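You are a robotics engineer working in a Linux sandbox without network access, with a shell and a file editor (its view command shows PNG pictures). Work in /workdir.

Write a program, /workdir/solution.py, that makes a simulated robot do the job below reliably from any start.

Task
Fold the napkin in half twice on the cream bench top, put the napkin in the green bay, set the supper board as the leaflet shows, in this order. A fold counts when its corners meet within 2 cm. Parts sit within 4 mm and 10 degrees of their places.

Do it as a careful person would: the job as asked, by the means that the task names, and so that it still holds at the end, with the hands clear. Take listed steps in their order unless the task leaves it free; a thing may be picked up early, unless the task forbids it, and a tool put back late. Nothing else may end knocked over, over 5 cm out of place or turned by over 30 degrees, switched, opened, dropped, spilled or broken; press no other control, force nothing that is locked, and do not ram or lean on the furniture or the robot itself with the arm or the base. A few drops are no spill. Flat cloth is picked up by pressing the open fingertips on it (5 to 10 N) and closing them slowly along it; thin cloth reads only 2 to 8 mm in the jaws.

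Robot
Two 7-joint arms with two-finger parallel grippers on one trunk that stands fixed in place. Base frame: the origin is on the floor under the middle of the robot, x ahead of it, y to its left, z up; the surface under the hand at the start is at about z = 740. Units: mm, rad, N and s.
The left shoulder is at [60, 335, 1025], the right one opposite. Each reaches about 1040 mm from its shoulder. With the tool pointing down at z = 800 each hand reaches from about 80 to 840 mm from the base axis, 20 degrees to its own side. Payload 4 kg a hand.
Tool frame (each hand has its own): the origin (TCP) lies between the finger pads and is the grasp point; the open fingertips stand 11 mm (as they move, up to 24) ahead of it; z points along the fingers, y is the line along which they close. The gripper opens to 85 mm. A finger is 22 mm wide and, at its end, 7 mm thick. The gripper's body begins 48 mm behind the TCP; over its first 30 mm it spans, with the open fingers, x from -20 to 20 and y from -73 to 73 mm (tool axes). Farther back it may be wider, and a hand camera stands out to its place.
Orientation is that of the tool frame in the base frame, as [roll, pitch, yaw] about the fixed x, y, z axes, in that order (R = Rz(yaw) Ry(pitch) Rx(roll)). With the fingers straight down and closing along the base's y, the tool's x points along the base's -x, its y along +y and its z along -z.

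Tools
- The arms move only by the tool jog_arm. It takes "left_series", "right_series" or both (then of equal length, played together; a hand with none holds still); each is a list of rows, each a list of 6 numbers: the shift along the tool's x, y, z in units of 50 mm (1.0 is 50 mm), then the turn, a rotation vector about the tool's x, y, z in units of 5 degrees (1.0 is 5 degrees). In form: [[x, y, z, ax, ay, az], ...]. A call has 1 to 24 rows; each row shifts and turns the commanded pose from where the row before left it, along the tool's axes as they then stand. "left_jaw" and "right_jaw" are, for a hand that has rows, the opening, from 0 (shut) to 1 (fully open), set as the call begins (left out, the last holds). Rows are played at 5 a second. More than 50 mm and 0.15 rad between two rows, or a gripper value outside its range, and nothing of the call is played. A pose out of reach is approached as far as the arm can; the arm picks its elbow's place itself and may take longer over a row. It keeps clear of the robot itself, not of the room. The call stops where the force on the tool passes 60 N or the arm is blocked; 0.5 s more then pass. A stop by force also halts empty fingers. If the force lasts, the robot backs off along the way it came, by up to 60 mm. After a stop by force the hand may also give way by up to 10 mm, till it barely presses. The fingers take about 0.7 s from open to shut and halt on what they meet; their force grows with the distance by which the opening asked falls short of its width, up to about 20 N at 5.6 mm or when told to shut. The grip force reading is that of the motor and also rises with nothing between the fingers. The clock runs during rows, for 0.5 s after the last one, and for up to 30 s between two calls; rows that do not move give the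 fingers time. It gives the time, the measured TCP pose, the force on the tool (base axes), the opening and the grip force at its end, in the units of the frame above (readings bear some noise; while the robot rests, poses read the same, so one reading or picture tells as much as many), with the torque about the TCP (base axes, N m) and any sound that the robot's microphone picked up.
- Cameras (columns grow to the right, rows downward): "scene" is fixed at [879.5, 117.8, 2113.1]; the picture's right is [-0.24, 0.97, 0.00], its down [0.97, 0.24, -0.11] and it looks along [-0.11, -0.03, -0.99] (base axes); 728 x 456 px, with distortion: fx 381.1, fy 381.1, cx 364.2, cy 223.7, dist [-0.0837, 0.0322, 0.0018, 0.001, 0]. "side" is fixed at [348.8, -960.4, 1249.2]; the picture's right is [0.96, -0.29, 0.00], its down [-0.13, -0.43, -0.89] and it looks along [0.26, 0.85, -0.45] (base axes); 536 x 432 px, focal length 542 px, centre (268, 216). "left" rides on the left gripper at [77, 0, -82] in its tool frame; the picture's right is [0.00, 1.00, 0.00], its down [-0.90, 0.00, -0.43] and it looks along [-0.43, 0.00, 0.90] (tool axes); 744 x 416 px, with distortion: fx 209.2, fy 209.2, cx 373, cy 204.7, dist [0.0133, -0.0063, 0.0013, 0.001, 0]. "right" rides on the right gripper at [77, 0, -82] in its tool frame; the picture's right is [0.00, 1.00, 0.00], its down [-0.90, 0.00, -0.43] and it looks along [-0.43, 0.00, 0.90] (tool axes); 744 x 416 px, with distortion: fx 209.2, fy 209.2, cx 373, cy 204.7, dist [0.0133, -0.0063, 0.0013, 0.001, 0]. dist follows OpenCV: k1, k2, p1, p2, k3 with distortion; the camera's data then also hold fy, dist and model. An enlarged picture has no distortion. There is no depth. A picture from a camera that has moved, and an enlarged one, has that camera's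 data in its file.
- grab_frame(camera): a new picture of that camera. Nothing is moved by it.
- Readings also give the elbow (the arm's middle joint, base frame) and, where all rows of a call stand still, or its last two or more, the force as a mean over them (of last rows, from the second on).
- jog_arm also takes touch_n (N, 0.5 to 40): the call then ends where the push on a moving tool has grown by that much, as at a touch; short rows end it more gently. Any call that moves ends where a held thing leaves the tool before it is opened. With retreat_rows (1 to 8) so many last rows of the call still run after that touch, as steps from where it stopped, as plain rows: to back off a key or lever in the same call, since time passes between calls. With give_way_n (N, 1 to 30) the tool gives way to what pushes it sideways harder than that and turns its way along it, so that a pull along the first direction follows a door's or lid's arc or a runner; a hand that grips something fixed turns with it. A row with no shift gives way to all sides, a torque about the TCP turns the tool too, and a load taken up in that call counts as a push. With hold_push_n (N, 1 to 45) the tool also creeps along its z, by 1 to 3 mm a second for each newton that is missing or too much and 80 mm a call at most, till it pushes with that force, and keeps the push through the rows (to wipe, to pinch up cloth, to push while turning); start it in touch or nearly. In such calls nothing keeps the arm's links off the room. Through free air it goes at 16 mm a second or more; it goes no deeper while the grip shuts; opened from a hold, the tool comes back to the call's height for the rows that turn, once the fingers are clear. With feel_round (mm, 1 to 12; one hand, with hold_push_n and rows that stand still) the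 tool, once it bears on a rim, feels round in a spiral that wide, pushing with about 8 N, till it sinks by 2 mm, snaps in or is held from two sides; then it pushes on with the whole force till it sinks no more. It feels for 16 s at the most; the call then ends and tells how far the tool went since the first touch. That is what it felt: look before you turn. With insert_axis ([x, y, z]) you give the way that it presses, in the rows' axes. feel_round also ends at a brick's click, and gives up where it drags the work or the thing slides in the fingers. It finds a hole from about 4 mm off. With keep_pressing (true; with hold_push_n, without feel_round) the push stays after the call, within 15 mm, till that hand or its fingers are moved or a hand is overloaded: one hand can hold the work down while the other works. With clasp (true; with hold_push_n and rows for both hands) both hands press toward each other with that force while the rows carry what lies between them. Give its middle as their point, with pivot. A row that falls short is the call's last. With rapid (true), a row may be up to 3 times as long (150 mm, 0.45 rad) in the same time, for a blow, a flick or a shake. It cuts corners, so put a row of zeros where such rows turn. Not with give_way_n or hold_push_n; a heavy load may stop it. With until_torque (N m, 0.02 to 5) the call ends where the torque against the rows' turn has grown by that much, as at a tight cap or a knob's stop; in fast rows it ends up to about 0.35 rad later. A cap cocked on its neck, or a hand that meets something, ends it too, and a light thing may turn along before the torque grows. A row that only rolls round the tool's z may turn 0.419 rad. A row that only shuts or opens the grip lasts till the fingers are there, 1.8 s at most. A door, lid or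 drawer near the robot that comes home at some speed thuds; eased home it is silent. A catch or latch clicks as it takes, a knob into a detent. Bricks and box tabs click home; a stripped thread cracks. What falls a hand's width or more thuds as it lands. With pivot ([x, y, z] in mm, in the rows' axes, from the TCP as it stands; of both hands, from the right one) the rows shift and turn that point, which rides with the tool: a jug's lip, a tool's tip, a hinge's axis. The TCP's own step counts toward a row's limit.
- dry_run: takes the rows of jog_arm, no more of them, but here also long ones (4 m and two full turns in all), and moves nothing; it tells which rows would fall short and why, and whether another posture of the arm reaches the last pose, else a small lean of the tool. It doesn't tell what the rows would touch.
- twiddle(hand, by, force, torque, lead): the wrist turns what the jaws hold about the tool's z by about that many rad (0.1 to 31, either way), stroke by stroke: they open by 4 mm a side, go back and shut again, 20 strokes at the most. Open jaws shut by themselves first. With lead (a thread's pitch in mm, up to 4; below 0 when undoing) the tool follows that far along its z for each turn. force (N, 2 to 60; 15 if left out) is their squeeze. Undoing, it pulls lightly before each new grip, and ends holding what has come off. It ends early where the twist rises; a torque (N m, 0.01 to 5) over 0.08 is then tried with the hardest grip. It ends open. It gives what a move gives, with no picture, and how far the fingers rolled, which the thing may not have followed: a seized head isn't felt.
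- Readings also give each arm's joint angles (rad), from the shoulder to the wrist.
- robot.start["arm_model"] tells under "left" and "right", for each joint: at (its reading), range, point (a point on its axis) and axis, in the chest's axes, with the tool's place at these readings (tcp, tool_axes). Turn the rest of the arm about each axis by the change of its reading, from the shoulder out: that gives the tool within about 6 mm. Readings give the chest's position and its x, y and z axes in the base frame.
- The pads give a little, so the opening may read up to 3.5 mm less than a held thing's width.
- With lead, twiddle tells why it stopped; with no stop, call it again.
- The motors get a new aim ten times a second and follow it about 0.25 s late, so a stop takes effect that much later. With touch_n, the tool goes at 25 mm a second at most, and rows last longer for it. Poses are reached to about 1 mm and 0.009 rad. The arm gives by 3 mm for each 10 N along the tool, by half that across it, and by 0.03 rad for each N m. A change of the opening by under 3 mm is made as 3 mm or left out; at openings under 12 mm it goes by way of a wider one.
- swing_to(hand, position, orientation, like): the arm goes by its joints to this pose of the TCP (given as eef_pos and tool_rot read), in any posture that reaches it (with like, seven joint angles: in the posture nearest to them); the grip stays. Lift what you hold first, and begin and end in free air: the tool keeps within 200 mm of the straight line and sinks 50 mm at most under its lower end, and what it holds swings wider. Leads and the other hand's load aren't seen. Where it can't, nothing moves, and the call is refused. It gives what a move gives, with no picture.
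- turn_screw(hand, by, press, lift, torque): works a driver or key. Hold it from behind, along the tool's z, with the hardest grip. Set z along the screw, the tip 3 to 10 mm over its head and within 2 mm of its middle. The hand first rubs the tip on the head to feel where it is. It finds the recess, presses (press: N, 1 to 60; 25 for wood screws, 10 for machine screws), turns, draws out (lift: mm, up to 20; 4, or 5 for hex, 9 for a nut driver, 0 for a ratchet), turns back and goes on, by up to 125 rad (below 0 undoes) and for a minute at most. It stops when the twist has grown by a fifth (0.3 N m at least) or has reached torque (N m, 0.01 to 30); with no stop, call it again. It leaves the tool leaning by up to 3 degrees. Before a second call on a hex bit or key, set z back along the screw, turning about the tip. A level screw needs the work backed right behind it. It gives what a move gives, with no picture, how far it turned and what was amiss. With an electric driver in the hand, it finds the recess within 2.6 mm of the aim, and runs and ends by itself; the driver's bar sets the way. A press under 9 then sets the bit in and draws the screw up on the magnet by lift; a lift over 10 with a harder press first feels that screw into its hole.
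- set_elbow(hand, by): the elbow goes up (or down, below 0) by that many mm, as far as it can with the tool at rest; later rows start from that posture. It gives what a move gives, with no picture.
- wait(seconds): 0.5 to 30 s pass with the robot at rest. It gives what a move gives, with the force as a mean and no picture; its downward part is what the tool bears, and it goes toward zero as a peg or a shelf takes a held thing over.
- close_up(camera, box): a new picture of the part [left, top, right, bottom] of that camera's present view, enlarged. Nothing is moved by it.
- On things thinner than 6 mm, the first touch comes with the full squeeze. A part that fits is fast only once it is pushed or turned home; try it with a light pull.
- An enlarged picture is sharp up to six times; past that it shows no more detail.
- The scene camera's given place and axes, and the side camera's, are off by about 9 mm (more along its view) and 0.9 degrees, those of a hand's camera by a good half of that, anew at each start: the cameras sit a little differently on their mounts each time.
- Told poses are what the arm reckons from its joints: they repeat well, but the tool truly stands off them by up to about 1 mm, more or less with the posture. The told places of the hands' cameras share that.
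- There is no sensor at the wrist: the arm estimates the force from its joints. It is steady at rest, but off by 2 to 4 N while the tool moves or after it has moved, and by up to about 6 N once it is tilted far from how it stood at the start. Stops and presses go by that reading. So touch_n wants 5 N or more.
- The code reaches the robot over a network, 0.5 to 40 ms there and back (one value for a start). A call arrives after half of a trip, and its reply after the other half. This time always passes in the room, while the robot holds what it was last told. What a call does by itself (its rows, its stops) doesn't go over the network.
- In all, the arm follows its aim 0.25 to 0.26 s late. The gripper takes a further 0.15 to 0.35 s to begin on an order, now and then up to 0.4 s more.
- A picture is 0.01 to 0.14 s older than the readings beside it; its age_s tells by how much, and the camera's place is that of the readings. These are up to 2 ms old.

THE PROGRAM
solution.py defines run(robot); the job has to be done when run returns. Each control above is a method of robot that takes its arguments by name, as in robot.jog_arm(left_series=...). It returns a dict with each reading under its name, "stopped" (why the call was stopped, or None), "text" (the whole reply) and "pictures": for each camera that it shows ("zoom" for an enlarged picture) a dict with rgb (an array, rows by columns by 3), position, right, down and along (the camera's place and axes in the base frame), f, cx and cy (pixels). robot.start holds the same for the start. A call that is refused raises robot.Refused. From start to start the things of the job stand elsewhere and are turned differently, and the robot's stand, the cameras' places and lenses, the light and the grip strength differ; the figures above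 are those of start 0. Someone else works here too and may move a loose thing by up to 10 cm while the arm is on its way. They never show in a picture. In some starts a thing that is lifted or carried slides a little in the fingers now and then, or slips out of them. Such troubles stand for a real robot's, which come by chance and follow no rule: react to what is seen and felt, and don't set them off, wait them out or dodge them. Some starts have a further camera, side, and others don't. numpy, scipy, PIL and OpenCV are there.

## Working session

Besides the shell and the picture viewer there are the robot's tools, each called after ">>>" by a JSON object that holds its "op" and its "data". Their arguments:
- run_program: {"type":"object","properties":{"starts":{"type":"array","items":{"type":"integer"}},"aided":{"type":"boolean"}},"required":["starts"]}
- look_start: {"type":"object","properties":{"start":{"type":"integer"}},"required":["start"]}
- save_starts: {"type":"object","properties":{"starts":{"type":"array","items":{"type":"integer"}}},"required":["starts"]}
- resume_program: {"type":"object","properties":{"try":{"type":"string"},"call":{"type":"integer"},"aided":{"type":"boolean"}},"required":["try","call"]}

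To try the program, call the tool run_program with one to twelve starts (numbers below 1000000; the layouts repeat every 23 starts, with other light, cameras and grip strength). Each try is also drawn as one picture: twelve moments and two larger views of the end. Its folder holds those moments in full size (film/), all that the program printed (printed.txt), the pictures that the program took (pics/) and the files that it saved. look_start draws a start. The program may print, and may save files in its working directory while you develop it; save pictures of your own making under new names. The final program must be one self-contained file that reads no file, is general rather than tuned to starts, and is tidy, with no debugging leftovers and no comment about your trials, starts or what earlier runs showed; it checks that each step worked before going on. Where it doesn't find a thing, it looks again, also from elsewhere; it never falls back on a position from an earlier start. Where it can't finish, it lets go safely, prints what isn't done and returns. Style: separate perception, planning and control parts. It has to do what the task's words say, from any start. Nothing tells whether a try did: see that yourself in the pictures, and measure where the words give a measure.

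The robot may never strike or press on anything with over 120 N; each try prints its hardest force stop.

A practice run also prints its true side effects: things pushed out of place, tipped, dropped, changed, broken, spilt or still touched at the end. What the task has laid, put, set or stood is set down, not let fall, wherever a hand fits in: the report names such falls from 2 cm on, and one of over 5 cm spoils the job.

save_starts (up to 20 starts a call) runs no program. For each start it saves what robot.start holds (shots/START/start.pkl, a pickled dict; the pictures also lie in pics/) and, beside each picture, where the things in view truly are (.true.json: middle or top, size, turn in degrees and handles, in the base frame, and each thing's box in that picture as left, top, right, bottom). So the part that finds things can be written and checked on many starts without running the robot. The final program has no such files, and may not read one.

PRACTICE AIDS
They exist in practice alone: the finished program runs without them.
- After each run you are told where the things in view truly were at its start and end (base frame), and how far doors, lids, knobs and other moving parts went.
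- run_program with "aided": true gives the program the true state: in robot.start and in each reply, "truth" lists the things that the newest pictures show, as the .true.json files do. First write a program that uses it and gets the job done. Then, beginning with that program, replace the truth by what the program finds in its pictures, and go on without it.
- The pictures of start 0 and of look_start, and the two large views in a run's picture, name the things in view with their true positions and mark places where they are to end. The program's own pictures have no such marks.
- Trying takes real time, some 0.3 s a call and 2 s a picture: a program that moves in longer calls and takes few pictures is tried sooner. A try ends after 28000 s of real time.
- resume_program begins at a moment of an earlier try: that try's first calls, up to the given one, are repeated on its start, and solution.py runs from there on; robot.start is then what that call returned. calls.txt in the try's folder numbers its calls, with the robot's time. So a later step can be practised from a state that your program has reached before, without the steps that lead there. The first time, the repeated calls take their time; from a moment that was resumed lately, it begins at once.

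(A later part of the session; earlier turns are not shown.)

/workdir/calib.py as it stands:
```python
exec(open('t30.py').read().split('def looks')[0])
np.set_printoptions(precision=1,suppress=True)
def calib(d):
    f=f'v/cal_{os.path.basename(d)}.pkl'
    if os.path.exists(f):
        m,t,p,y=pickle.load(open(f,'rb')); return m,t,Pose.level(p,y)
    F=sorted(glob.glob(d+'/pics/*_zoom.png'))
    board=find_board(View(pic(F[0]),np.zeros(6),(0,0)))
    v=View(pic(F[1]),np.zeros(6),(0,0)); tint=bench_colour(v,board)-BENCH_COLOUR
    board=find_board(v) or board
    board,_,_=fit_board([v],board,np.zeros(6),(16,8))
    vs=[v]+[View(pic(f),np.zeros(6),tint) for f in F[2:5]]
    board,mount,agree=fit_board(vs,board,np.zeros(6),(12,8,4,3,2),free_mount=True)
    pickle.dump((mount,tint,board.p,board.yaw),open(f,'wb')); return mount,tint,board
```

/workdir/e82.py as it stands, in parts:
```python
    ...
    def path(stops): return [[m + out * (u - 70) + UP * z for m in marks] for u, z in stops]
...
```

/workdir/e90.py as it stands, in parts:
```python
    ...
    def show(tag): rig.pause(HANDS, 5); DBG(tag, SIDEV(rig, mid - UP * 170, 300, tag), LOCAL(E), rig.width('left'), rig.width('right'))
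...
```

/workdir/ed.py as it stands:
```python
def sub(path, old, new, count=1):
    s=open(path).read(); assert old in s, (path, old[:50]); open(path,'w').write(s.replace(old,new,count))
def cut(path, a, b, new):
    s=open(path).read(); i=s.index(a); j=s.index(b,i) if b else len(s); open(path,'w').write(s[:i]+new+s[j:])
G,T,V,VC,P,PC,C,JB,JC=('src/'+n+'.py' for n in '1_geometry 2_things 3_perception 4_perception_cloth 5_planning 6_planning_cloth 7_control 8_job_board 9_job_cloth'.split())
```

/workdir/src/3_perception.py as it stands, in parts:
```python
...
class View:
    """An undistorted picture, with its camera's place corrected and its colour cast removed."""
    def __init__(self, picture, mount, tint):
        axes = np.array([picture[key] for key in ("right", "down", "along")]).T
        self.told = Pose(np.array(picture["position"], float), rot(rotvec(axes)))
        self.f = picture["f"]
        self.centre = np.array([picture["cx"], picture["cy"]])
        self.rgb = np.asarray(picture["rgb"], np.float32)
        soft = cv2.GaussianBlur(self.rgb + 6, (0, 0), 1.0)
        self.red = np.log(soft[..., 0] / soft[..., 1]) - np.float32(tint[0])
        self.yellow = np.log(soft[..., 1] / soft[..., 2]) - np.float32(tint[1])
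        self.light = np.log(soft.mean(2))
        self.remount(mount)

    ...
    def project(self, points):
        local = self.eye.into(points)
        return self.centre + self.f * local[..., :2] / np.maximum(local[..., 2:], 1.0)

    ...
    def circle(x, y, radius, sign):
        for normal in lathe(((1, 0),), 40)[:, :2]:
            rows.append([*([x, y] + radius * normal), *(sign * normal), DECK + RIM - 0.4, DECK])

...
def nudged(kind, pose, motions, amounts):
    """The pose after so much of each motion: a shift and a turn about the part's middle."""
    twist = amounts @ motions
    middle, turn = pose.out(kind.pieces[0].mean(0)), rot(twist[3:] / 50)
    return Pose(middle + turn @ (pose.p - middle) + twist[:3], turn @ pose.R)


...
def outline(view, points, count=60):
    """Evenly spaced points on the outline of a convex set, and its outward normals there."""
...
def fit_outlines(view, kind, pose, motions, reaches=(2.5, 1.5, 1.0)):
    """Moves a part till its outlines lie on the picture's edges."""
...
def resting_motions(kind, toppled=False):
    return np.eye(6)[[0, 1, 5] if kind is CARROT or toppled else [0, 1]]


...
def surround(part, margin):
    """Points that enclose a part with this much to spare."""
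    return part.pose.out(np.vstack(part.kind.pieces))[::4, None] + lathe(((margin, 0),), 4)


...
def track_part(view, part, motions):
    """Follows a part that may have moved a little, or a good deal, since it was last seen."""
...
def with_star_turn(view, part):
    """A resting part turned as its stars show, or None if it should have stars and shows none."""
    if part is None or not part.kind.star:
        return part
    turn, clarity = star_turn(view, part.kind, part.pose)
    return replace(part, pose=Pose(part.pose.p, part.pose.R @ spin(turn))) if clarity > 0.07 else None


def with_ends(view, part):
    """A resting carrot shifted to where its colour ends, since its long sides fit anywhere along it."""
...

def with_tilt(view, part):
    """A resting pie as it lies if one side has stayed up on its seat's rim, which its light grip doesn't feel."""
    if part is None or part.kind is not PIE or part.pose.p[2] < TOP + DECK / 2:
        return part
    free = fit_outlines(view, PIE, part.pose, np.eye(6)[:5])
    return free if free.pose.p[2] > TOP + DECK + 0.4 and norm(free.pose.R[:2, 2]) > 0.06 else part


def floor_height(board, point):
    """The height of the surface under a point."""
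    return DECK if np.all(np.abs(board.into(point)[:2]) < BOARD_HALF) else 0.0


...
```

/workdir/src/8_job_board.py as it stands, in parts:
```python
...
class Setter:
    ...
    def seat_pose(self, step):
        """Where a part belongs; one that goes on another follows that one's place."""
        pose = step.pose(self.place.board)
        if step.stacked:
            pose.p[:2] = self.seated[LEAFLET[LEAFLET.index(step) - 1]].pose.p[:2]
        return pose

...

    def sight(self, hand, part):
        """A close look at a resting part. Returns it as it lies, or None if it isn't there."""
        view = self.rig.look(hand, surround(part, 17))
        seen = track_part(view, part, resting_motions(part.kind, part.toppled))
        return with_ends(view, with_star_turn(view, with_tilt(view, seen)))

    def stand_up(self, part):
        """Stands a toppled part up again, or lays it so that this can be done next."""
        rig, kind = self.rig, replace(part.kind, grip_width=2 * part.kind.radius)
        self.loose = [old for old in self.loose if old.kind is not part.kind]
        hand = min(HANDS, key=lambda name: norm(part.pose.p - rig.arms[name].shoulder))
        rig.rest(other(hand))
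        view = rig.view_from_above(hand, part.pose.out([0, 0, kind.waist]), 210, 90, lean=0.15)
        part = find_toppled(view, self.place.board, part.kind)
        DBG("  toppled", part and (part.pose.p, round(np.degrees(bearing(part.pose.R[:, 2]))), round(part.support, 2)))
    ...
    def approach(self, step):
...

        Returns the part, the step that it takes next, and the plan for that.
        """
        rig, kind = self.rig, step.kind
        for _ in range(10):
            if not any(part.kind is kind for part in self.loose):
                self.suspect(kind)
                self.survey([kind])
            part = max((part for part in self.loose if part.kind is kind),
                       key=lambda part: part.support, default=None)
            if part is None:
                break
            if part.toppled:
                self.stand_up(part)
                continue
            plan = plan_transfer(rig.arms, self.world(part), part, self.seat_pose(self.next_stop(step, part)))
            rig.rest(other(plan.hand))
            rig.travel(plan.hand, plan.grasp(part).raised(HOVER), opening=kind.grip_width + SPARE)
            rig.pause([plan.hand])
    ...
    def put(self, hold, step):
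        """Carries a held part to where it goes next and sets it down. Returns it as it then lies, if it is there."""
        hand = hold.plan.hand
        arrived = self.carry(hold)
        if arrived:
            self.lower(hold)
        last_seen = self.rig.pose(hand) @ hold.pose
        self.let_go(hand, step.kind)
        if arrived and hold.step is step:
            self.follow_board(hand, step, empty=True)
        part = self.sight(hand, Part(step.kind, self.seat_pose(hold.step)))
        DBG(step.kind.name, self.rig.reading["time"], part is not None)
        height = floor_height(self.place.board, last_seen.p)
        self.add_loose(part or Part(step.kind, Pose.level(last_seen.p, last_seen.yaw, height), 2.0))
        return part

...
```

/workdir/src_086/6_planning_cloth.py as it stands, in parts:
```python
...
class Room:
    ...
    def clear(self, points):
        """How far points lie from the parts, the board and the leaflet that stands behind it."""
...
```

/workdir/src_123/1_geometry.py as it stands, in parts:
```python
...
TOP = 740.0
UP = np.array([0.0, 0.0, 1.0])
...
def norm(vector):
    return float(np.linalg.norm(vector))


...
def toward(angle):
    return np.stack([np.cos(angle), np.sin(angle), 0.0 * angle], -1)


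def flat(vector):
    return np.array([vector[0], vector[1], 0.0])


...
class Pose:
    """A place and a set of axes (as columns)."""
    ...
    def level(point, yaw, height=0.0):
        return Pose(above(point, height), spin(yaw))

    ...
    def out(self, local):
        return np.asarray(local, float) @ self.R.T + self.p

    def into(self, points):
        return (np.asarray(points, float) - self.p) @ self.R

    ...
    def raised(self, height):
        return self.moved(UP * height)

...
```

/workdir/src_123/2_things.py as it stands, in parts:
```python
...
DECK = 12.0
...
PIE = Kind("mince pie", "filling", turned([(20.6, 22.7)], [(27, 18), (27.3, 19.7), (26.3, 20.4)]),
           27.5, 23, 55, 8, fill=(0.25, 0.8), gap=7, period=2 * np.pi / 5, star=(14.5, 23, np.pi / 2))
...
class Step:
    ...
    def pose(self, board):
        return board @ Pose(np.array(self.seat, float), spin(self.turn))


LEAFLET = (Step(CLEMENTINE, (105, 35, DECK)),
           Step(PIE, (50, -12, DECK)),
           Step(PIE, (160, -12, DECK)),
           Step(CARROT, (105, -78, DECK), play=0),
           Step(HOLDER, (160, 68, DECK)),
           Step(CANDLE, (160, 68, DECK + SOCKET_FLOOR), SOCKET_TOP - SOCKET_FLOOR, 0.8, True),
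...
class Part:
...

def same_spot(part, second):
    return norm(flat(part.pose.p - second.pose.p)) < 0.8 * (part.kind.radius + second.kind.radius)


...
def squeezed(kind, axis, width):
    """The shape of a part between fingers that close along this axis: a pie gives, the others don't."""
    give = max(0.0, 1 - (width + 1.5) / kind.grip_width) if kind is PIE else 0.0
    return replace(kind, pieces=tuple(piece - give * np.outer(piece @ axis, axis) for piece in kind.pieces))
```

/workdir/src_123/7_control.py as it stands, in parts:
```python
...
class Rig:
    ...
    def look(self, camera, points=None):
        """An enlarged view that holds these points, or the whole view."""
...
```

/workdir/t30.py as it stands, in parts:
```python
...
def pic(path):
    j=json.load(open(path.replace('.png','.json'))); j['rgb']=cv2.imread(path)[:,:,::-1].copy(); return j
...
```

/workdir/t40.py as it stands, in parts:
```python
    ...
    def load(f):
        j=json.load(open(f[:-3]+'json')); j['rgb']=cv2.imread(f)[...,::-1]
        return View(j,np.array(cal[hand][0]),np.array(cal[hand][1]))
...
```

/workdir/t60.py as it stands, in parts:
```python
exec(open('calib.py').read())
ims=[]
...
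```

>>> {"op": "run_program", "data": {"starts": [167,175,705,709,710], "aided": true}}

```text
start 167: the program ran to its end; ended at 202 s after 192 calls; force stops 0; side effects: none; picture: runs/126_start167/film.png
truly, at the start (base frame, mm): napkin middle [654.0, 384.0, 755.0], its own corners [[666.0, 423.0, 741.0], [736.0, 400.0, 748.0], [720.0, 277.0, 742.0], [533.0, 435.0, 741.0]], 34% lying open; cream bench top top [840.0, 130.0, 740.0], turned -90.0 degrees; green bay top [730.0, 60.0, 752.0], turned -90.0 degrees; milk bottle middle [773.0, -344.0, 786.0], turned 29.0 degrees; candle holder middle [575.0, 221.0, 757.0], turned -179.0 degrees; clementine middle [559.0, -67.0, 760.0], turned -16.0 degrees; mince pie middle [558.0, -204.0, 751.0], turned 167.0 degrees; mince pie middle [630.0, -401.0, 751.0], turned -57.0 degrees; candle middle [594.0, -136.0, 766.0], turned -63.0 degrees; candle ring middle [549.0, 19.0, 744.0], turned 142.0 degrees; carrot middle [648.0, -315.0, 749.0], turned -11.0 degrees; candle rest middle [555.0, -290.0, 748.0], turned -90.0 degrees; supper board middle [730.0, -40.0, 753.0], turned -90.0 degrees
truly, at the end (base frame, mm): napkin middle [654.0, 384.0, 755.0], its own corners [[666.0, 423.0, 741.0], [736.0, 400.0, 748.0], [720.0, 277.0, 742.0], [533.0, 435.0, 741.0]], 34% lying open; cream bench top top [840.0, 130.0, 740.0], turned -90.0 degrees; green bay top [730.0, 60.0, 752.0], turned -90.0 degrees; milk bottle middle [773.0, -344.0, 786.0], turned 29.0 degrees; candle holder middle [575.0, 221.0, 757.0], turned -179.0 degrees; clementine middle [559.0, -67.0, 760.0], turned -16.0 degrees; mince pie middle [718.0, -201.0, 763.0], turned -90.0 degrees; mince pie middle [721.0, -87.0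, 767.0], turned -18.0 degrees; candle middle [594.0, -136.0, 766.0], turned -63.0 degrees; candle ring middle [549.0, 19.0, 744.0], turned 142.0 degrees; carrot middle [648.0, -315.0, 749.0], turned -11.0 degrees; supper board middle [730.0, -40.0, 753.0], turned -90.0 degrees; candle rest middle [555.0, -290.0, 748.0], turned -90.0 degrees; leaflet middle [998.0, -91.0, 873.0], turned -98.0 degrees

start 175: the program ran to its end; ended at 256 s after 234 calls; force stops 0; side effects: none; picture: runs/126_start175/film.png
truly, at the start (base frame, mm): napkin middle [694.0, 251.0, 756.0], its own corners [[720.0, 286.0, 741.0], [774.0, 223.0, 747.0], [716.0, 141.0, 741.0], [591.0, 336.0, 741.0]], 36% lying open; cream bench top top [840.0, 30.0, 740.0], turned -90.0 degrees; green bay top [730.0, -40.0, 752.0], turned -90.0 degrees; milk bottle middle [871.0, -485.0, 786.0], turned -128.0 degrees; candle holder middle [554.0, -31.0, 757.0], turned -26.0 degrees; clementine middle [560.0, -184.0, 760.0], turned -33.0 degrees; mince pie middle [750.0, -488.0, 751.0], turned 84.0 degrees; mince pie middle [547.0, -307.0, 751.0], turned 68.0 degrees; candle middle [859.0, -392.0, 766.0], turned 101.0 degrees; candle ring middle [519.0, 95.0, 744.0], turned -33.0 degrees; carrot middle [756.0, -383.0, 749.0], turned -1.0 degrees; candle rest middle [555.0, -390.0, 748.0], turned -90.0 degrees; supper board middle [730.0, -140.0, 753.0], turned -90.0 degrees
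truly, at the end (base frame, mm): napkin middle [694.0, 251.0, 756.0], its own corners [[720.0, 286.0, 741.0], [774.0, 223.0, 747.0], [716.0, 141.0, 741.0], [591.0, 336.0, 741.0]], 36% lying open; cream bench top top [840.0, 30.0, 740.0], turned -90.0 degrees; green bay top [729.0, -40.0, 752.0], turned -90.0 degrees; milk bottle middle [871.0, -485.0, 786.0], turned -128.0 degrees; candle holder middle [554.0, -31.0, 757.0], turned -26.0 degrees; clementine middle [560.0, -184.0, 760.0], turned -33.0 degrees; mince pie middle [713.0, -191.0, 786.0], turned 123.0 degrees; mince pie middle [715.0, -189.0, 763.0], turned 125.0 degrees; candle middle [859.0, -392.0, 766.0], turned 101.0 degrees; candle ring middle [519.0, 95.0, 744.0], turned -33.0 degrees; carrot middle [756.0, -383.0, 749.0], turned -1.0 degrees; supper board middle [729.0, -140.0, 753.0], turned -90.0 degrees; leaflet middle [961.0, -51.0, 873.0], turned -92.0 degrees; candle rest middle [555.0, -390.0, 748.0], turned -90.0 degrees
the mince pie was not found

start 705: the program ran to its end; ended at 224 s after 197 calls; force stops 0; side effects: none; picture: runs/126_start705/film.png
truly, at the start (base frame, mm): napkin middle [678.0, 380.0, 755.0], its own corners [[689.0, 426.0, 741.0], [766.0, 390.0, 741.0], [739.0, 265.0, 741.0], [550.0, 437.0, 741.0]], 35% lying open; cream bench top top [840.0, 130.0, 740.0], turned -90.0 degrees; green bay top [739.0, -119.0, 752.0], turned 85.0 degrees; milk bottle middle [865.0, -383.0, 786.0], turned -39.0 degrees; candle holder middle [581.0, 87.0, 757.0], turned -80.0 degrees; clementine middle [540.0, -89.0, 760.0], turned -168.0 degrees; mince pie middle [696.0, -371.0, 751.0], turned 137.0 degrees; mince pie middle [575.0, -176.0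, 751.0], turned -79.0 degrees; candle middle [511.0, -29.0, 766.0], turned -147.0 degrees; candle ring middle [562.0, 232.0, 744.0], turned -71.0 degrees; carrot middle [727.0, -264.0, 749.0], turned 0.0 degrees; candle rest middle [555.0, -290.0, 748.0], turned -90.0 degrees; supper board middle [748.0, -19.0, 753.0], turned 85.0 degrees
truly, at the end (base frame, mm): napkin middle [678.0, 380.0, 755.0], its own corners [[689.0, 426.0, 741.0], [766.0, 390.0, 741.0], [739.0, 265.0, 741.0], [550.0, 437.0, 741.0]], 35% lying open; cream bench top top [840.0, 130.0, 740.0], turned -90.0 degrees; green bay top [739.0, -119.0, 752.0], turned 85.0 degrees; milk bottle middle [865.0, -383.0, 786.0], turned -39.0 degrees; candle holder middle [581.0, 87.0, 757.0], turned -80.0 degrees; clementine middle [540.0, -89.0, 760.0], turned -168.0 degrees; mince pie middle [764.0, 30.0, 763.0], turned 157.0 degrees; mince pie middle [773.0, 140.0, 763.0], turned -61.0 degrees; candle middle [511.0, -29.0, 766.0], turned -147.0 degrees; candle ring middle [562.0, 232.0, 744.0], turned -71.0 degrees; carrot middle [727.0, -264.0, 749.0], turned 0.0 degrees; supper board middle [748.0, -19.0, 753.0], turned 85.0 degrees; leaflet middle [991.0, -79.0, 873.0], turned -89.0 degrees

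start 709: the program ran to its end; ended at 349 s after 366 calls; force stops 0; side effects: none; picture: runs/126_start709/film.png
truly, at the start (base frame, mm): napkin middle [673.0, -253.0, 755.0], its own corners [[713.0, -270.0, 741.0], [672.0, -335.0, 744.0], [583.0, -325.0, 741.0], [705.0, -115.0, 743.0]], 33% lying open; cream bench top top [615.0, -573.0, 740.0], turned -135.0 degrees; green bay top [488.0, -544.0, 752.0], turned -135.0 degrees; milk bottle middle [234.0, -914.0, 786.0], turned 90.0 degrees; candle holder middle [387.0, -404.0, 757.0], turned -137.0 degrees; clementine middle [302.0, -497.0, 760.0], turned -101.0 degrees; mince pie middle [97.0, -780.0, 751.0], turned -143.0 degrees; mince pie middle [205.0, -598.0, 751.0], turned -124.0 degrees; candle middle [335.0, -950.0, 766.0], turned -99.0 degrees; candle ring middle [519.0, -333.0, 744.0], turned 3.0 degrees; carrot middle [244.0, -808.0, 749.0], turned -32.0 degrees; candle rest middle [117.0, -668.0, 748.0], turned -135.0 degrees; supper board middle [417.0, -615.0, 753.0], turned -135.0 degrees
truly, at the end (base frame, mm): napkin middle [673.0, -253.0, 755.0], its own corners [[713.0, -270.0, 741.0], [672.0, -335.0, 744.0], [583.0, -325.0, 741.0], [705.0, -115.0, 743.0]], 33% lying open; cream bench top top [615.0, -573.0, 740.0], turned -135.0 degrees; green bay top [488.0, -544.0, 752.0], turned -135.0 degrees; milk bottle middle [234.0, -914.0, 786.0], turned 90.0 degrees; candle holder middle [387.0, -404.0, 757.0], turned -137.0 degrees; clementine middle [302.0, -497.0, 760.0], turned -101.0 degrees; mince pie middle [373.0, -641.0, 763.0], turned -63.0 degrees; mince pie middle [295.0, -719.0, 763.0], turned -134.0 degrees; candle middle [335.0, -950.0,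 766.0], turned -99.0 degrees; candle ring middle [519.0, -333.0, 744.0], turned 3.0 degrees; carrot middle [244.0, -808.0, 749.0], turned -32.0 degrees; supper board middle [417.0, -615.0, 753.0], turned -135.0 degrees; candle rest middle [117.0, -668.0, 748.0], turned -135.0 degrees; leaflet middle [608.0, -819.0, 873.0], turned -129.0 degrees

start 710: the program ran to its end; ended at 196 s after 192 calls; force stops 0; side effects: none; picture: runs/126_start710/film.png
truly, at the start (base frame, mm): napkin middle [271.0, 755.0, 755.0], its own corners [[268.0, 787.0, 741.0], [343.0, 790.0, 741.0], [352.0, 726.0, 741.0], [134.0, 715.0, 741.0]], 34% lying open; cream bench top top [538.0, 650.0, 740.0], turned -45.0 degrees; green bay top [509.0, 523.0, 752.0], turned -45.0 degrees; milk bottle middle [853.0, 280.0, 786.0], turned -74.0 degrees; candle holder middle [394.0, 418.0, 757.0], turned -51.0 degrees; clementine middle [457.0, 303.0, 760.0], turned -57.0 degrees; mince pie middle [801.0, 138.0, 751.0], turned -145.0 degrees; mince pie middle [539.0, 239.0, 751.0], turned -28.0 degrees; candle middle [716.0, 117.0, 766.0], turned 134.0 degrees; candle ring middle [382.0, 347.0, 744.0], turned -43.0 degrees; carrot middle [766.0, 202.0, 749.0], turned 48.0 degrees; supper board middle [580.0, 452.0, 753.0], turned -45.0 degrees; candle rest middle [633.0, 152.0, 748.0], turned -45.0 degrees
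truly, at the end (base frame, mm): napkin middle [271.0, 755.0, 755.0], its own corners [[268.0, 787.0, 741.0], [343.0, 790.0, 741.0], [352.0, 726.0, 741.0], [134.0, 715.0, 741.0]], 34% lying open; cream bench top top [538.0, 650.0, 740.0], turned -45.0 degrees; green bay top [509.0, 523.0, 752.0], turned -45.0 degrees; milk bottle middle [853.0, 280.0, 786.0], turned -74.0 degrees; candle holder middle [394.0, 418.0, 757.0], turned -51.0 degrees; clementine middle [457.0, 303.0, 760.0], turned -57.0 degrees; mince pie middle [610.0, 408.0, 766.0], turned -117.0 degrees; mince pie middle [685.0, 331.0, 763.0], turned -44.0 degrees; candle middle [716.0, 117.0, 766.0], turned 134.0 degrees; candle ring middle [382.0, 347.0, 744.0], turned -43.0 degrees; carrot middle [766.0, 202.0, 749.0], turned 48.0 degrees; supper board middle [580.0, 452.0, 753.0], turned -45.0 degrees; candle rest middle [633.0, 152.0, 748.0], turned -45.0 degrees; leaflet middle [850.0, 572.0, 873.0], turned -46.0 degrees
```

```bash
cd /workdir; for d in runs/126_*; do echo "== ${d##*start}"; grep -E "^RES|gap|seated|hold |failed|lost" $d/log.txt | sed 's/array//g; s/  */ /g' | cut -c1-130; done
```

```text
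== 167
RES off [4.6, 0, 0]
 hold 49.3 1.3 (([ 0.1, -0.2, 0. ]), 0.87)
 gap (0, 0) 3.9 [-0.7 -0.6 -2.4] [2.2, 0.5, 4.0]
RES seat true [-3. 3. 3.8] seen [-2. 2. 0.] 0.0 w [27.3 25.2]
 seated [-2. 2. 0.] 0 0.57
RES off [-3.3999999999999995, 0, 0]
 hold 49.3 1.6 (([ 0.1, -1.1, 0. ]), 0.9)
 gap (0, 0) 3.3 [-0.1 0.1 -1.5] [0.9, -1.0, 3.6]
RES seat true [ 3. -3. 2.8] seen [ 4.7 -5. 1.5] 10.7 w [27.3 25.2]
 seated [ 4.7 -5. 1.5] 0 1.0
 hold 48.7 1.4 (([ 1. , -0.2, 0. ]), 0.4)
 gap (0, 0) 5.0 [ 0.7 -0.4 -3.8] [-0.6, -0.4, 6.0]
RES bench true [-113. 3. 3.8] seen [ 5.1 -157.7 -12. ] 0.0 w [27.3 24.9]
 seated [ 5.1 -157.7 -12. ] -29 1.0
 hold 47.3 3.1 (([-0. , -1.3, 0. ]), 0.88)
 gap (0, 0) 3.6 [ 0.1 -0.5 -0.5] [1.0, -0.4, 2.3]
RES seat true [ 1. -0. -0.2] seen [0.5 0.1 0. ] 0.0 w [27.3 24.2]
 seated [0.5 0.1 0. ] 0 1.0
== 175
RES off [4.6, 0, 0]
 hold 48.7 0.8 (([-0. , -0.6, 0. ]), 0.95)
 gap (0, 0) 3.0 [ 0.3 0. -1. ] [1.2, 2.0, 1.1]
RES seat true [-3. 3. 2.8] seen [-2.4 2.1 0. ] 0.0 w [27.3 24.9]
 seated [-2.4 2.1 0. ] 1 0.62
 hold 48.7 2.3 (([ 0.1, -0.1, 0. ]), 0.97)
 gap (0, 0) -7.3 [-3.3 -1.6 8. ] [4.3, 0.6, 2.7]
 lost or unseen 49.1 [ 713.2 -192. 760.6]
RES seat true [-1. -2. -0.2] seen None None w [27.3 24.9]
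RES the mince pie was not found
== 705
RES off [4.6, 0, 0]
 hold 49.1 2.1 (([0.3, 1.8, 0.1]), 0.82)
 gap (0, 0) 3.6 [ 0.6 0.8 -1.6] [-1.1, 1.1, 3.1]
RES seat true [ 3.9 -3.6 3.8] seen [ 4.5 -3.8 1.9] 8.0 w [27.3 25.1]
 seated [ 4.5 -3.8 1.9] 0 1.0
 hold 48.4 2.5 (([-2.3, 1.8, -0.8]), 0.57)
 gap (0, 0) 5.0 [ 0.2 0.1 -4. ] [-0.5, 1.3, 2.4]
RES bench true [-221.1 170.4 -12.2] seen [-404.2 33.8 -12. ] 0.0 w [27.3 24.8]
 seated [-404.2 33.8 -12. ] -22 1.0
 hold 48.8 0.9 (([0.3, 1.3, 0.1]), 0.95)
 gap (0, 0) 2.5 [-0.4 0.2 -0.4] [-1.3, 0.0, 1.2]
RES seat true [ 0.6 0.1 -0.2] seen [1. 0.6 0. ] 0.0 w [27.3 25. ]
 seated [1. 0.6 0. ] 0 0.71
RES off [-3.3999999999999995, 0, 0]
 hold 49.1 1.0 (([1. , 0.7, 0.1]), 0.86)
 gap (0, 0) 2.3 [ 0. 0.1 -0.9] [2.3, 0.6, 3.0]
RES seat true [ 1. 0.7 -0.2] seen [0.7 1. 0. ] 0.0 w [27.3 25.1]
 seated [0.7 1. 0. ] -2 0.95
== 709
RES off [3.4, 0, 0]
 hold 49.1 1.7 (([ 0.3, -1.1, -0. ]), 0.96)
 gap (0, 0) 4.1 [ 0.5 0.4 -0.4] [1.0, -0.3, 1.6]
RES seat true [-2.2 2.8 2.8] seen [-3.5 2.7 2.7] 7.6 w [27.3 25.1]
 seated [-3.5 2.7 2.7] 0 0.92
 pick failed None 67.6 [-0.5 0.2 24.7]
 seated [-3.5 2.7 2.7] 0 0.92
 hold 48.4 2.0 (([ 0., -1., 0.]), 0.43)
 gap (0, 0) 5.0 [-0.1 -0.4 -2.3] [2.6, -0.4, -0.5]
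RES bench true [ 7.7 -183.9 -12.2] seen [ 293.1 -100.8 -12. ] 0.0 w [27.3 24.8]
 seated [ 293.1 -100.8 -12. ] -9 1.0
 hold 48.8 1.9 (([ 0.4, -0.7, -0. ]), 0.95)
 gap (0, 0) 3.7 [-0. -0.5 -1.7] [0.9, 1.2, 2.9]
RES seat true [ 0.6 -0. -0.2] seen [-0.4 -0.5 0. ] 0.0 w [27.3 25. ]
 seated [-0.4 -0.5 0. ] 0 1.0
RES off [-4.6, 0, 0]
 hold 48.8 2.5 (([ 0.3, -0.9, 0. ]), 0.97)
 gap (0, 0) 3.6 [ 0.4 0.1 -1.6] [1.4, 1.8, 2.4]
RES seat true [ 0.9 -2.8 3.8] seen [ 1.3 -5.7 3.1] 9.8 w [27.3 25. ]
 seated [ 1.3 -5.7 3.1] 1 1.0
 hold 48.4 3.2 None
 pick failed [ 0. 0. -0.1] 48.4 [ 0.1 -0.3 0.3]
 seated [ 1.3 -5.7 3.1] 1 1.0
 pick failed [3. 1.4 2.2] 67.6 [-0.3 -0.1 25.4]
 seated [ 1.3 -5.7 3.1] 1 1.0
 pick failed [3.1 1.4 1.8] 67.6 [ 0.1 -0.2 24.6]
 seated [ 1.3 -5.7 3.1] 1 1.0
 pick failed [2.2 1.4 1.8] 67.6 [-0.7 0. 25.6]
 seated [ 1.3 -5.7 3.1] 1 1.0
 hold 49.1 1.4 (([ 2.7, -0.4, -0. ]), 0.38)
 gap (0, 0) 5.0 [-0.2 0.4 1.1] [1.8, 0.5, -1.1]
RES bench true [-110.1 -0.7 -0.2] seen [-105.4 -185.4 -12. ] 0.0 w [27.3 25.1]
 seated [-105.4 -185.4 -12. ] 8 1.0
 hold 48.8 1.7 (([-0.1, -1.3, 0. ]), 0.94)
 gap (0, 0) 3.9 [-0. 0.1 -1.9] [0.4, 0.8, 2.9]
RES seat true [ 0.2 -0.7 -0.2] seen [-0.4 -0.9 0. ] 0.0 w [27.3 25. ]
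 seated [-0.4 -0.9 0. ] 0 1.0
== 710
RES off [3.4, 0, 0]
 hold 48.9 1.1 (([0.4, 0.5, 0.1]), 0.99)
 gap (0, 0) 2.8 [ 0.3 -0.1 -1.3] [0.0, 0.4, 2.5]
RES seat true [2.7 2.1 2.8] seen [0.7 0. 0. ] 0.0 w [27.3 25. ]
 seated [0.7 0. 0. ] 0 0.59
RES off [-4.6, 0, 0]
 hold 48.3 2.1 (([-0.1, 0.9, -0. ]), 0.98)
 gap (0, 0) 4.0 [ 0.8 0.3 -2.8] [-1.1, -0.3, 2.2]
RES seat true [-2.6 -2.1 2.8] seen [-3.9 -3.9 3.2] 9.5 w [27.3 24.7]
 seated [-3.9 -3.9 3.2] 3 1.0
 hold 48.3 2.8 (([ 1.9, 0.9, -0. ]), 0.43)
 gap (0, 0) 5.0 [-0.4 -0.3 -4.5] [0.4, -1.0, 0.3]
RES bench true [-107.3 2.1 2.8] seen [ -36.4 -167.8 -12. ] 0.0 w [27.3 24.7]
 seated [ -36.4 -167.8 -12. ] 20 1.0
 hold 48.3 2.7 (([-0.2, 1. , 0. ]), 0.97)
 gap (0, 0) 3.7 [-0.1 0.4 -2.2] [0.2, 0.9, 2.8]
RES seat true [ 0.2 0.7 -0.2] seen [0. 0.3 0. ] 0.0 w [27.3 24.7]
 seated [0. 0.3 0. ] 1 1.0
```

```bash
cd /workdir; python3 - <<'E'
from ed import *
cut(V,'def with_tilt(','def floor_height(','''def with_height(view, part):
    """A pie on the board, raised if it shows askew, with one side up on a rim: its light grip doesn't feel that."""
    if part is None or part.kind is not PIE or part.pose.p[2] < TOP + DECK / 2:
        return part
    down = fit_outlines(view, PIE, Pose.level(part.pose.p, part.pose.yaw, DECK), resting_motions(PIE))
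    if down.support > 0.9:
        return down
    guesses = [nudged(PIE, down.pose.raised(3), np.eye(6)[3:], 7 * toward(turn * np.pi / 3)) for turn in range(6)]
    up = max((fit_outlines(view, PIE, guess, np.eye(6)[[0, 1, 3, 4]]) for guess in guesses), key=lambda fit: fit.support)
    DBG("  askew", round(down.support, 2), round(up.support, 2), np.degrees(norm(up.pose.R[:2, 2])).round(1))
    if up.support < max(0.85, down.support + 0.1):
        return down
    return replace(up, pose=Pose(up.pose.out(PIE.height * UP) - PIE.height * UP, down.pose.R))


''')
sub(JB,'with_tilt','with_height')
sub(JB,'''            part = max((part for part in self.loose if part.kind is kind),
                       key=lambda part: part.support, default=None)
''','''            in_seat = Part(kind, self.seat_pose(step))      # one that lies there already has to be the one
            part = max((part for part in self.loose if part.kind is kind),
                       key=lambda part: (same_spot(part, in_seat, 1.2), part.support), default=None)
''')
sub(T,'''def same_spot(part, second):
    return norm(flat(part.pose.p - second.pose.p)) < 0.8 * (part.kind.radius + second.kind.radius)''','''def same_spot(part, second, share=0.8):
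    return norm(flat(part.pose.p - second.pose.p)) < share * (part.kind.radius + second.kind.radius)''')
E
sed -n 1,132p src/1_geometry.py | grep -n -A4 "def level\|def raised\|def yaw\|def out"
cat > t61.py <<'E'
exec(open('calib.py').read())
from multiprocessing import Pool
import time
NOTE=[]
def DBG(*a): NOTE.append(a[1:])
def one(d):
    m,t,board=calib(d); out=[]
    F=sorted(glob.glob(d+'/pics/*_zoom.png')); F=F[-80:] if len(F)>120 else F
    for f in F:
        j=json.load(open(f.replace('.png','.json')))
        if j['f']<600: continue
        for k,st in enumerate(LEAFLET[1:3]):
            seat=st.pose(board); c=seat.out([0,0,20])-np.array(j['position'])
            px=np.array([c@j['right'],c@j['down']])/(c@j['along'])*j['f']+[j['cx'],j['cy']]
            im=cv2.imread(f); H,W=im.shape[:2]
            if norm(px-[W/2,H/2])>70 or norm(c)<118: continue
            v=View(pic(f),m,t)
            a=track_part(v,Part(PIE,seat),resting_motions(PIE))
            if a is None: continue
            NOTE.clear(); t0=time.time(); b=with_height(v,a)
            if NOTE: out.append(f"{d[5:8]}_{d[-3:]} {os.path.basename(f)[:3]} pie{k} d{norm(c):.0f} {[float(x) for x in NOTE[0]]} {seat.into(b.pose.p)} {'UP' if b.pose.p[2]>TOP+DECK+1 else ''} {time.time()-t0:.1f}s")
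    return out
D=sorted(sum((glob.glob(f'runs/{r}_start*') for r in sys.argv[1:]),[]))
with Pool(2) as p:
    for o in p.map(one,D):
        if o: print('\n'.join(o))
E
timeout 500 python3 t61.py 126 125 124 123
```

```text
90:    def level(point, yaw, height=0.0):
91-        return Pose(above(point, height), spin(yaw))
92-
93-    @property
94:    def yaw(self):
95-        return bearing(self.R[:, 0])
96-
97:    def out(self, local):
98-        return np.asarray(local, float) @ self.R.T + self.p
99-
100-    def into(self, points):
101-        return (np.asarray(points, float) - self.p) @ self.R
--
112:    def raised(self, height):
113-        return self.moved(UP * height)
114-
115-    def turned(self, angle):
116-        return Pose(self.p, self.R @ spin(angle))
123_154 395 pie1 d132 [0.34, 0.45, 6.7] [ 0.5 -0.9  0. ]  0.1s
123_155 403 pie1 d132 [0.38, 0.34, 6.2] [-0.5  2.   0. ]  0.1s
123_156 349 pie0 d137 [0.35, 0.38, 1.4] [1.8 0.4 0. ]  0.1s
123_156 352 pie0 d136 [0.39, 0.37, 3.6] [1.8 0.9 0. ]  0.1s
123_158 382 pie1 d132 [0.37, 0.41, 6.5] [-0.6  2.1  0. ]  0.1s
123_160 350 pie1 d130 [0.39, 0.47, 9.4] [-0.  2.  0.]  0.1s
123_160 353 pie1 d131 [0.34, 0.45, 8.6] [-0.9  2.1  0. ]  0.1s
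124_167 428 pie0 d183 [0.85, 0.67, 2.8] [-0.3 -0.2  0. ]  0.1s
124_167 469 pie1 d194 [0.63, 1.0, 7.4] [-1.3  1.1  3. ] UP 0.1s
124_167 647 pie1 d276 [0.86, 1.0, 7.6] [-1.   0.6  3. ] UP 0.1s
124_175 518 pie0 d181 [0.77, 0.65, 2.8] [-0.8  0.7  0. ]  0.1s
124_175 739 pie0 d276 [0.74, 0.72, 8.7] [0.1 0.4 0. ]  0.1s
124_176 384 pie1 d194 [0.45, 1.0, 4.3] [-7.8 -4.4  3. ] UP 0.1s
125_167 089 pie0 d183 [0.78, 0.63, 2.8] [-1.2  0.1  0. ]  0.1s
125_175 126 pie1 d131 [0.36, 0.34, 3.2] [-0.3  0.6  0. ]  0.1s
125_703 115 pie1 d130 [0.38, 0.33, 10.0] [0.3 0.  0. ]  0.1s
126_167 084 pie0 d185 [0.57, 0.83, 9.2] [-2.   1.5  0. ]  0.1s
126_167 132 pie1 d180 [0.58, 1.0, 8.0] [ 1.2 -1.2  3. ] UP 0.1s
126_167 137 pie1 d180 [0.61, 1.0, 9.6] [ 1.5 -1.   3. ] UP 0.1s
126_167 142 pie1 d138 [0.57, 1.0, 9.2] [ 1.1 -0.8  3. ] UP 0.1s
126_175 096 pie0 d183 [0.62, 0.72, 9.1] [-2.2  1.4  0. ]  0.1s
126_175 126 pie0 d134 [0.44, 0.47, 1.1] [-1.1 -0.2  0. ]  0.1s
126_175 129 pie0 d129 [0.41, 0.47, 6.4] [-1.1  0.3  0. ]  0.1s
126_175 152 pie0 d159 [0.36, 0.43, 12.1] [-0.6 -3.7  0. ]  0.1s
126_175 179 pie0 d182 [0.3, 0.36, 13.1] [-0.6 -3.7  0. ]  0.1s
126_175 190 pie0 d187 [0.41, 0.47, 9.5] [-0.6 -3.   0. ]  0.1s
126_175 198 pie0 d183 [0.34, 0.37, 6.9] [-0.5 -3.5  0. ]  0.1s
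126_175 216 pie0 d184 [0.37, 0.39, 11.7] [-0.8 -3.5  0. ]  0.1s
126_175 227 pie0 d189 [0.38, 0.47, 9.8] [-0.5 -2.9  0. ]  0.1s
126_175 241 pie0 d185 [0.33, 0.4, 12.0] [-0.6 -3.2  0. ]  0.1s
126_175 255 pie0 d187 [0.32, 0.4, 12.3] [-0.6 -3.4  0. ]  0.1s
126_175 266 pie0 d189 [0.4, 0.46, 9.5] [-0.3 -3.   0. ]  0.1s
126_705 072 pie0 d140 [0.44, 0.69, 15.7] [-2.2 -1.6  0. ]  0.1s
126_705 111 pie0 d126 [0.37, 0.48, 18.6] [ 0.2 -3.2  0. ]  0.1s
126_705 115 pie0 d135 [0.38, 0.59, 7.1] [ 0.2 -1.9  0. ]  0.1s
126_705 161 pie0 d137 [0.52, 0.68, 20.8] [-2.5 -1.1  0. ]  0.1s
126_705 164 pie0 d137 [0.53, 0.7, 19.8] [-2.7 -1.3  0. ]  0.1s
126_709 099 pie0 d184 [0.63, 0.92, 7.9] [-1.3  0.5  3. ] UP 0.1s
126_709 123 pie0 d182 [0.64, 0.93, 7.9] [-1.2  0.5  3. ] UP 0.1s
126_709 128 pie0 d142 [0.42, 0.9, 7.8] [-1.4  0.1  3. ] UP 0.1s
126_709 143 pie0 d129 [0.37, 0.42, 5.0] [1.4 2.3 0. ]  0.1s
126_709 256 pie1 d179 [0.57, 1.0, 9.5] [ 0.3 -1.9  3. ] UP 0.1s
126_709 261 pie1 d181 [0.56, 1.0, 9.7] [ 0.3 -2.   3. ] UP 0.1s
126_709 265 pie1 d137 [0.61, 1.0, 9.5] [ 0.2 -2.   3. ] UP 0.1s
126_709 342 pie1 d119 [0.52, 0.58, 3.8] [-2.2 -0.7  0. ]  0.1s
126_710 087 pie0 d192 [0.59, 0.72, 8.1] [ 0.9 -0.6  0. ]  0.1s
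126_710 132 pie1 d179 [0.55, 1.0, 9.3] [-1.2 -1.1  3. ] UP 0.1s
126_710 138 pie1 d181 [0.55, 1.0, 9.0] [-1.  -0.9  3. ] UP 0.1s
126_710 142 pie1 d138 [0.61, 1.0, 9.1] [-0.9 -1.2  3. ] UP 0.1s
```

```bash
cd /workdir; cat > t62.py <<'E'
exec(open('calib.py').read())
ims=[]
for d,n,k in (('126_start167',84,1),('126_start175',96,1),('126_start710',87,1),('124_start176',384,2),('126_start709',99,1),('124_start175',518,1),('124_start175',739,1),('125_start167',89,1)):
    d='runs/'+d; m,t,board=calib(d); f=f'{d}/pics/{n:03d}_zoom.png'; v=View(pic(f),m,t); seat=LEAFLET[k].pose(board)
    a=track_part(v,Part(PIE,seat),resting_motions(PIE))
    G=[nudged(PIE,a.pose.raised(3),np.eye(6)[3:],7*toward(i*np.pi/3)) for i in range(6)]
    for name,mo,re in (('xy tilt',[0,1,3,4],(2.5,1.5,1)),('5',[0,1,2,3,4],(2.5,1.5,1)),('wide',[0,1,3,4],(4,2.5,1.5,1))):
        e=max((fit_outlines(v,PIE,g,np.eye(6)[mo],re) for g in G),key=lambda p:p.support)
        print(d[5:],n,name,f"{a.support:.2f} tilt {np.degrees(np.arccos(e.pose.R[2,2])):.1f} {seat.into(e.pose.out([0,0,11.5]))-[0,0,11.5]} {e.support:.2f}")
        if name=='xy tilt': show=e
    im=cv2.imread(f)
    for piece in PIE.pieces:
        for q in v.project(outline(v,show.pose.out(piece))[0]): cv2.circle(im,tuple(int(round(x)) for x in q),1,(255,255,0),-1)
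    H,W=im.shape[:2]; im=im[max(0,H//2-170):H//2+170,W//2-180:W//2+180]; im=cv2.resize(im,(400,378)); cv2.putText(im,f'{d[-3:]} {n}',(3,14),0,.5,(0,0,255),2); ims.append(im)
cv2.imwrite('v/m.png',np.vstack([np.hstack(ims[:4]),np.hstack(ims[4:])]))
E
python3 t62.py
```

```text
126_start167 84 xy tilt 0.57 tilt 9.2 [-3.1  2.4  3.1] 0.82
126_start167 84 5 0.57 tilt 6.4 [-1.5  1.2 -0.9] 0.97
126_start167 84 wide 0.57 tilt 9.2 [-3.1  2.4  3.1] 0.83
126_start175 96 xy tilt 0.62 tilt 9.2 [-2.9  2.4  3.1] 0.73
126_start175 96 5 0.62 tilt 5.8 [-0.9  0.4 -1.9] 0.98
126_start175 96 wide 0.62 tilt 9.2 [-2.9  2.4  3.1] 0.73
126_start710 87 xy tilt 0.59 tilt 8.1 [2.5 1.4 3.1] 0.72
126_start710 87 5 0.59 tilt 3.8 [ 1.  -0.2 -2.6] 1.00
126_start710 87 wide 0.59 tilt 8.5 [2.9 1.1 3.1] 0.71
124_start176 384 xy tilt 0.47 tilt 4.3 [-8.4 -3.8  3. ] 1.00
124_start176 384 5 0.47 tilt 1.3 [-7.9 -4.2  5.2] 1.00
124_start176 384 wide 0.47 tilt 4.4 [-8.4 -3.8  3. ] 1.00
126_start709 99 xy tilt 0.63 tilt 8.0 [-2.4  1.6  3.1] 0.92
126_start709 99 5 0.63 tilt 7.6 [-2.2  1.4  2.6] 0.92
126_start709 99 wide 0.63 tilt 8.0 [-2.4  1.6  3.1] 0.92
124_start175 518 xy tilt 0.78 tilt 2.8 [1.1 0.4 3. ] 0.65
124_start175 518 5 0.78 tilt 4.0 [-2.8 -0.9 -4.5] 1.00
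124_start175 518 wide 0.78 tilt 2.0 [0.1 2.1 3. ] 0.64
124_start175 739 xy tilt 0.76 tilt 8.7 [ 1.3 -0.6  3.1] 0.72
124_start175 739 5 0.76 tilt 5.8 [-1.5 -0.5 -5.3] 1.00
124_start175 739 wide 0.76 tilt 8.5 [ 1.3 -0.6  3.1] 0.72
125_start167 89 xy tilt 0.78 tilt 2.8 [-1.7  1.7  3. ] 0.63
125_start167 89 5 0.78 tilt 3.7 [ 0.5 -1.2 -4.3] 1.00
125_start167 89 wide 0.78 tilt 2.7 [-2.9  0.2  3. ] 0.64
```

View /workdir/v/m.png

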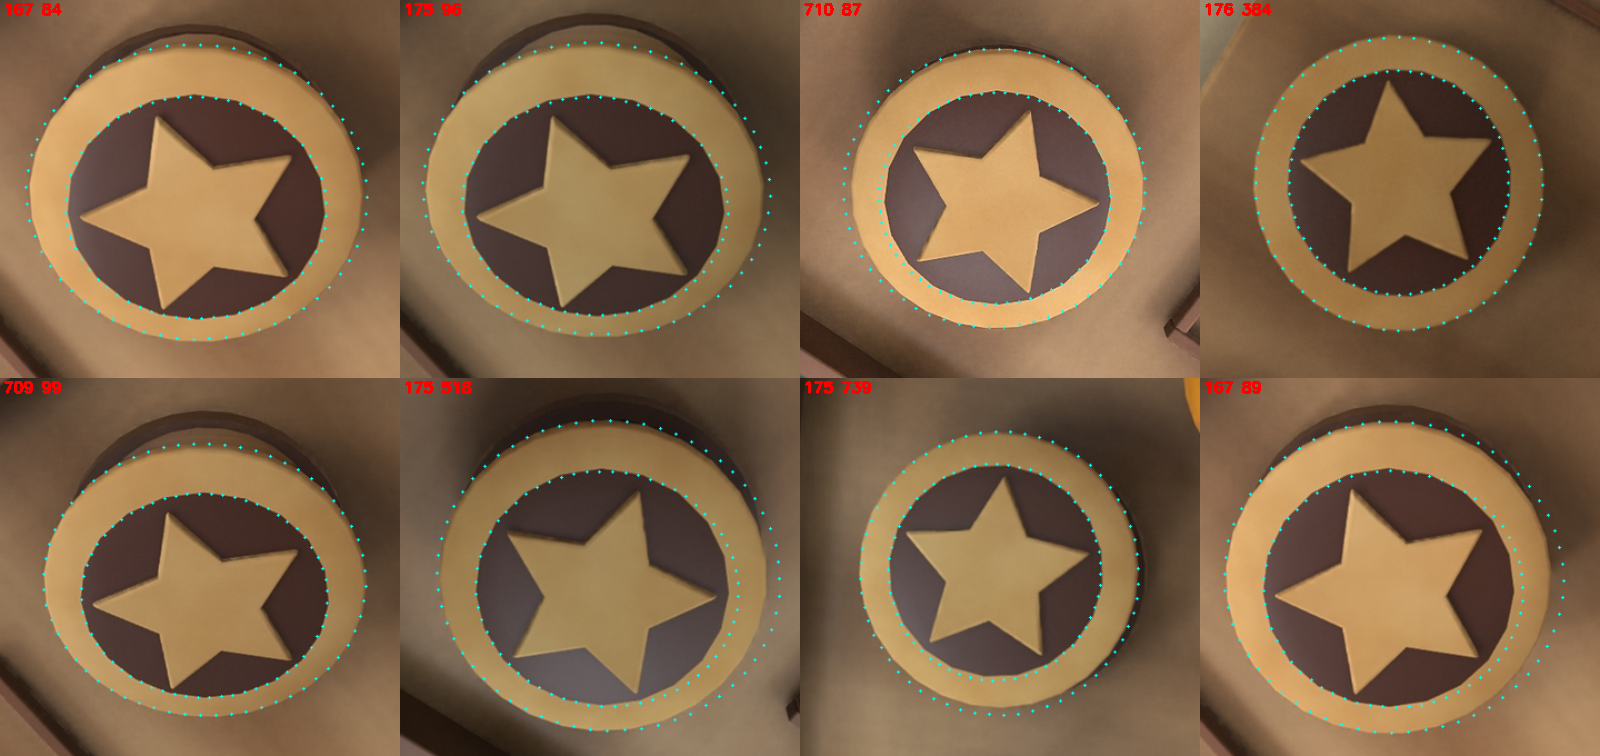

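```bash
cd /workdir; python3 - <<'E'
from ed import *
cut(V,'def with_height(','def floor_height(','''def with_height(view, part, across):
    """A pie just let go on the board, raised if one side shows up on a rim. It stays a little narrower `across`."""
    if part is None or part.kind is not PIE or part.pose.p[2] < TOP + DECK / 2 or part.support > 0.9:
        return part
    shapes = [squeezed(PIE, across @ part.pose.R, width) for width in (53.5, 52.3, 51.0)]
    askew = [nudged(PIE, part.pose.raised(3), np.eye(6)[3:], 7 * toward(turn * np.pi / 3)) for turn in range(6)]
    down = max(fit_outlines(view, shape, part.pose, resting_motions(PIE)).support for shape in shapes)
    up = max((fit_outlines(view, shape, pose, np.eye(6)[[0, 1, 3, 4]]) for shape, pose in product(shapes, askew)),
             key=lambda fit: fit.support)
    DBG("  askew", round(down, 2), round(up.support, 2), np.degrees(norm(up.pose.R[:2, 2])).round(1))
    if up.support < max(0.85, down + 0.15):
        return part
    return replace(part, pose=Pose(up.pose.out(PIE.height * UP) - PIE.height * UP, part.pose.R))


''')
cut(JB,'    def sight(','    def stand_up(','''    def sight(self, hand, part, released=False):
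        """A close look at a resting part. Returns it as it lies, or None if it isn't there."""
        view = self.rig.look(hand, surround(part, 17))
        seen = track_part(view, part, resting_motions(part.kind, part.toppled))
        if released:
            seen = with_height(view, seen, self.rig.pose(hand).R[:, 1])
        return with_ends(view, with_star_turn(view, seen))

''')
sub(JB,"part = self.sight(hand, Part(step.kind, self.seat_pose(hold.step)))","part = self.sight(hand, Part(step.kind, self.seat_pose(hold.step)), released=True)")
E
sed -i 's/b=with_height(v,a)/b=with_height(v,a,unit(flat(v.eye.R[:,0])))/; s/or norm(c)<118/or not 170<norm(c)<200/' t61.py; timeout 500 python3 t61.py 126 125 124 123 121 118 | grep -v "126_175 [12]"
```

```text
118_132 357 pie0 d186 [1.0, 1.0, 1.4] [-0.6  0.7  0. ]  0.3s
118_133 372 pie0 d188 [1.0, 1.0, 1.6] [-0.4 -0.3  0. ]  0.3s
118_134 366 pie0 d181 [1.0, 0.92, 2.1] [ 0.1 -1.   0. ]  0.3s
121_136 380 pie1 d178 [1.0, 0.98, 2.1] [ 0.4 -0.8  0. ]  0.3s
121_148 374 pie1 d189 [1.0, 1.0, 2.8] [-0.9  0.   0. ]  0.3s
121_153 344 pie0 d195 [0.69, 0.76, 10.9] [ 5.6 -7.2  0. ]  0.3s
124_167 428 pie0 d183 [1.0, 1.0, 2.8] [-0.3 -0.2  0. ]  0.2s
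124_167 469 pie1 d194 [0.63, 1.0, 7.4] [-1.3  1.1  3. ] UP 0.2s
124_175 518 pie0 d181 [1.0, 1.0, 1.2] [-0.8  0.7  0. ]  0.3s
124_176 384 pie1 d194 [0.5, 1.0, 4.3] [-7.8 -4.4  3. ] UP 0.3s
125_167 089 pie0 d183 [1.0, 1.0, 1.6] [-1.1  0.2  0. ]  0.3s
126_167 084 pie0 d185 [0.65, 0.94, 8.3] [-1.8  1.2  3. ] UP 0.2s
126_167 132 pie1 d180 [0.58, 1.0, 8.0] [ 1.2 -1.2  3. ] UP 0.2s
126_167 137 pie1 d180 [0.61, 1.0, 9.6] [ 1.5 -1.   3. ] UP 0.2s
126_175 096 pie0 d183 [0.62, 0.92, 8.3] [-1.8  0.9  3. ] UP 0.2s
126_709 099 pie0 d184 [0.63, 0.92, 8.0] [-1.3  0.5  3. ] UP 0.2s
126_709 123 pie0 d182 [0.64, 0.93, 7.9] [-1.2  0.5  3. ] UP 0.2s
126_709 256 pie1 d179 [0.57, 1.0, 9.5] [ 0.3 -1.9  3. ] UP 0.2s
126_709 261 pie1 d181 [0.56, 1.0, 9.7] [ 0.3 -2.   3. ] UP 0.2s
126_710 087 pie0 d192 [0.72, 1.0, 7.9] [ 1.7 -0.1  3. ] UP 0.2s
126_710 132 pie1 d179 [0.55, 1.0, 9.3] [-1.2 -1.1  3. ] UP 0.2s
126_710 138 pie1 d181 [0.55, 1.0, 9.0] [-1.  -0.9  3. ] UP 0.2s
```

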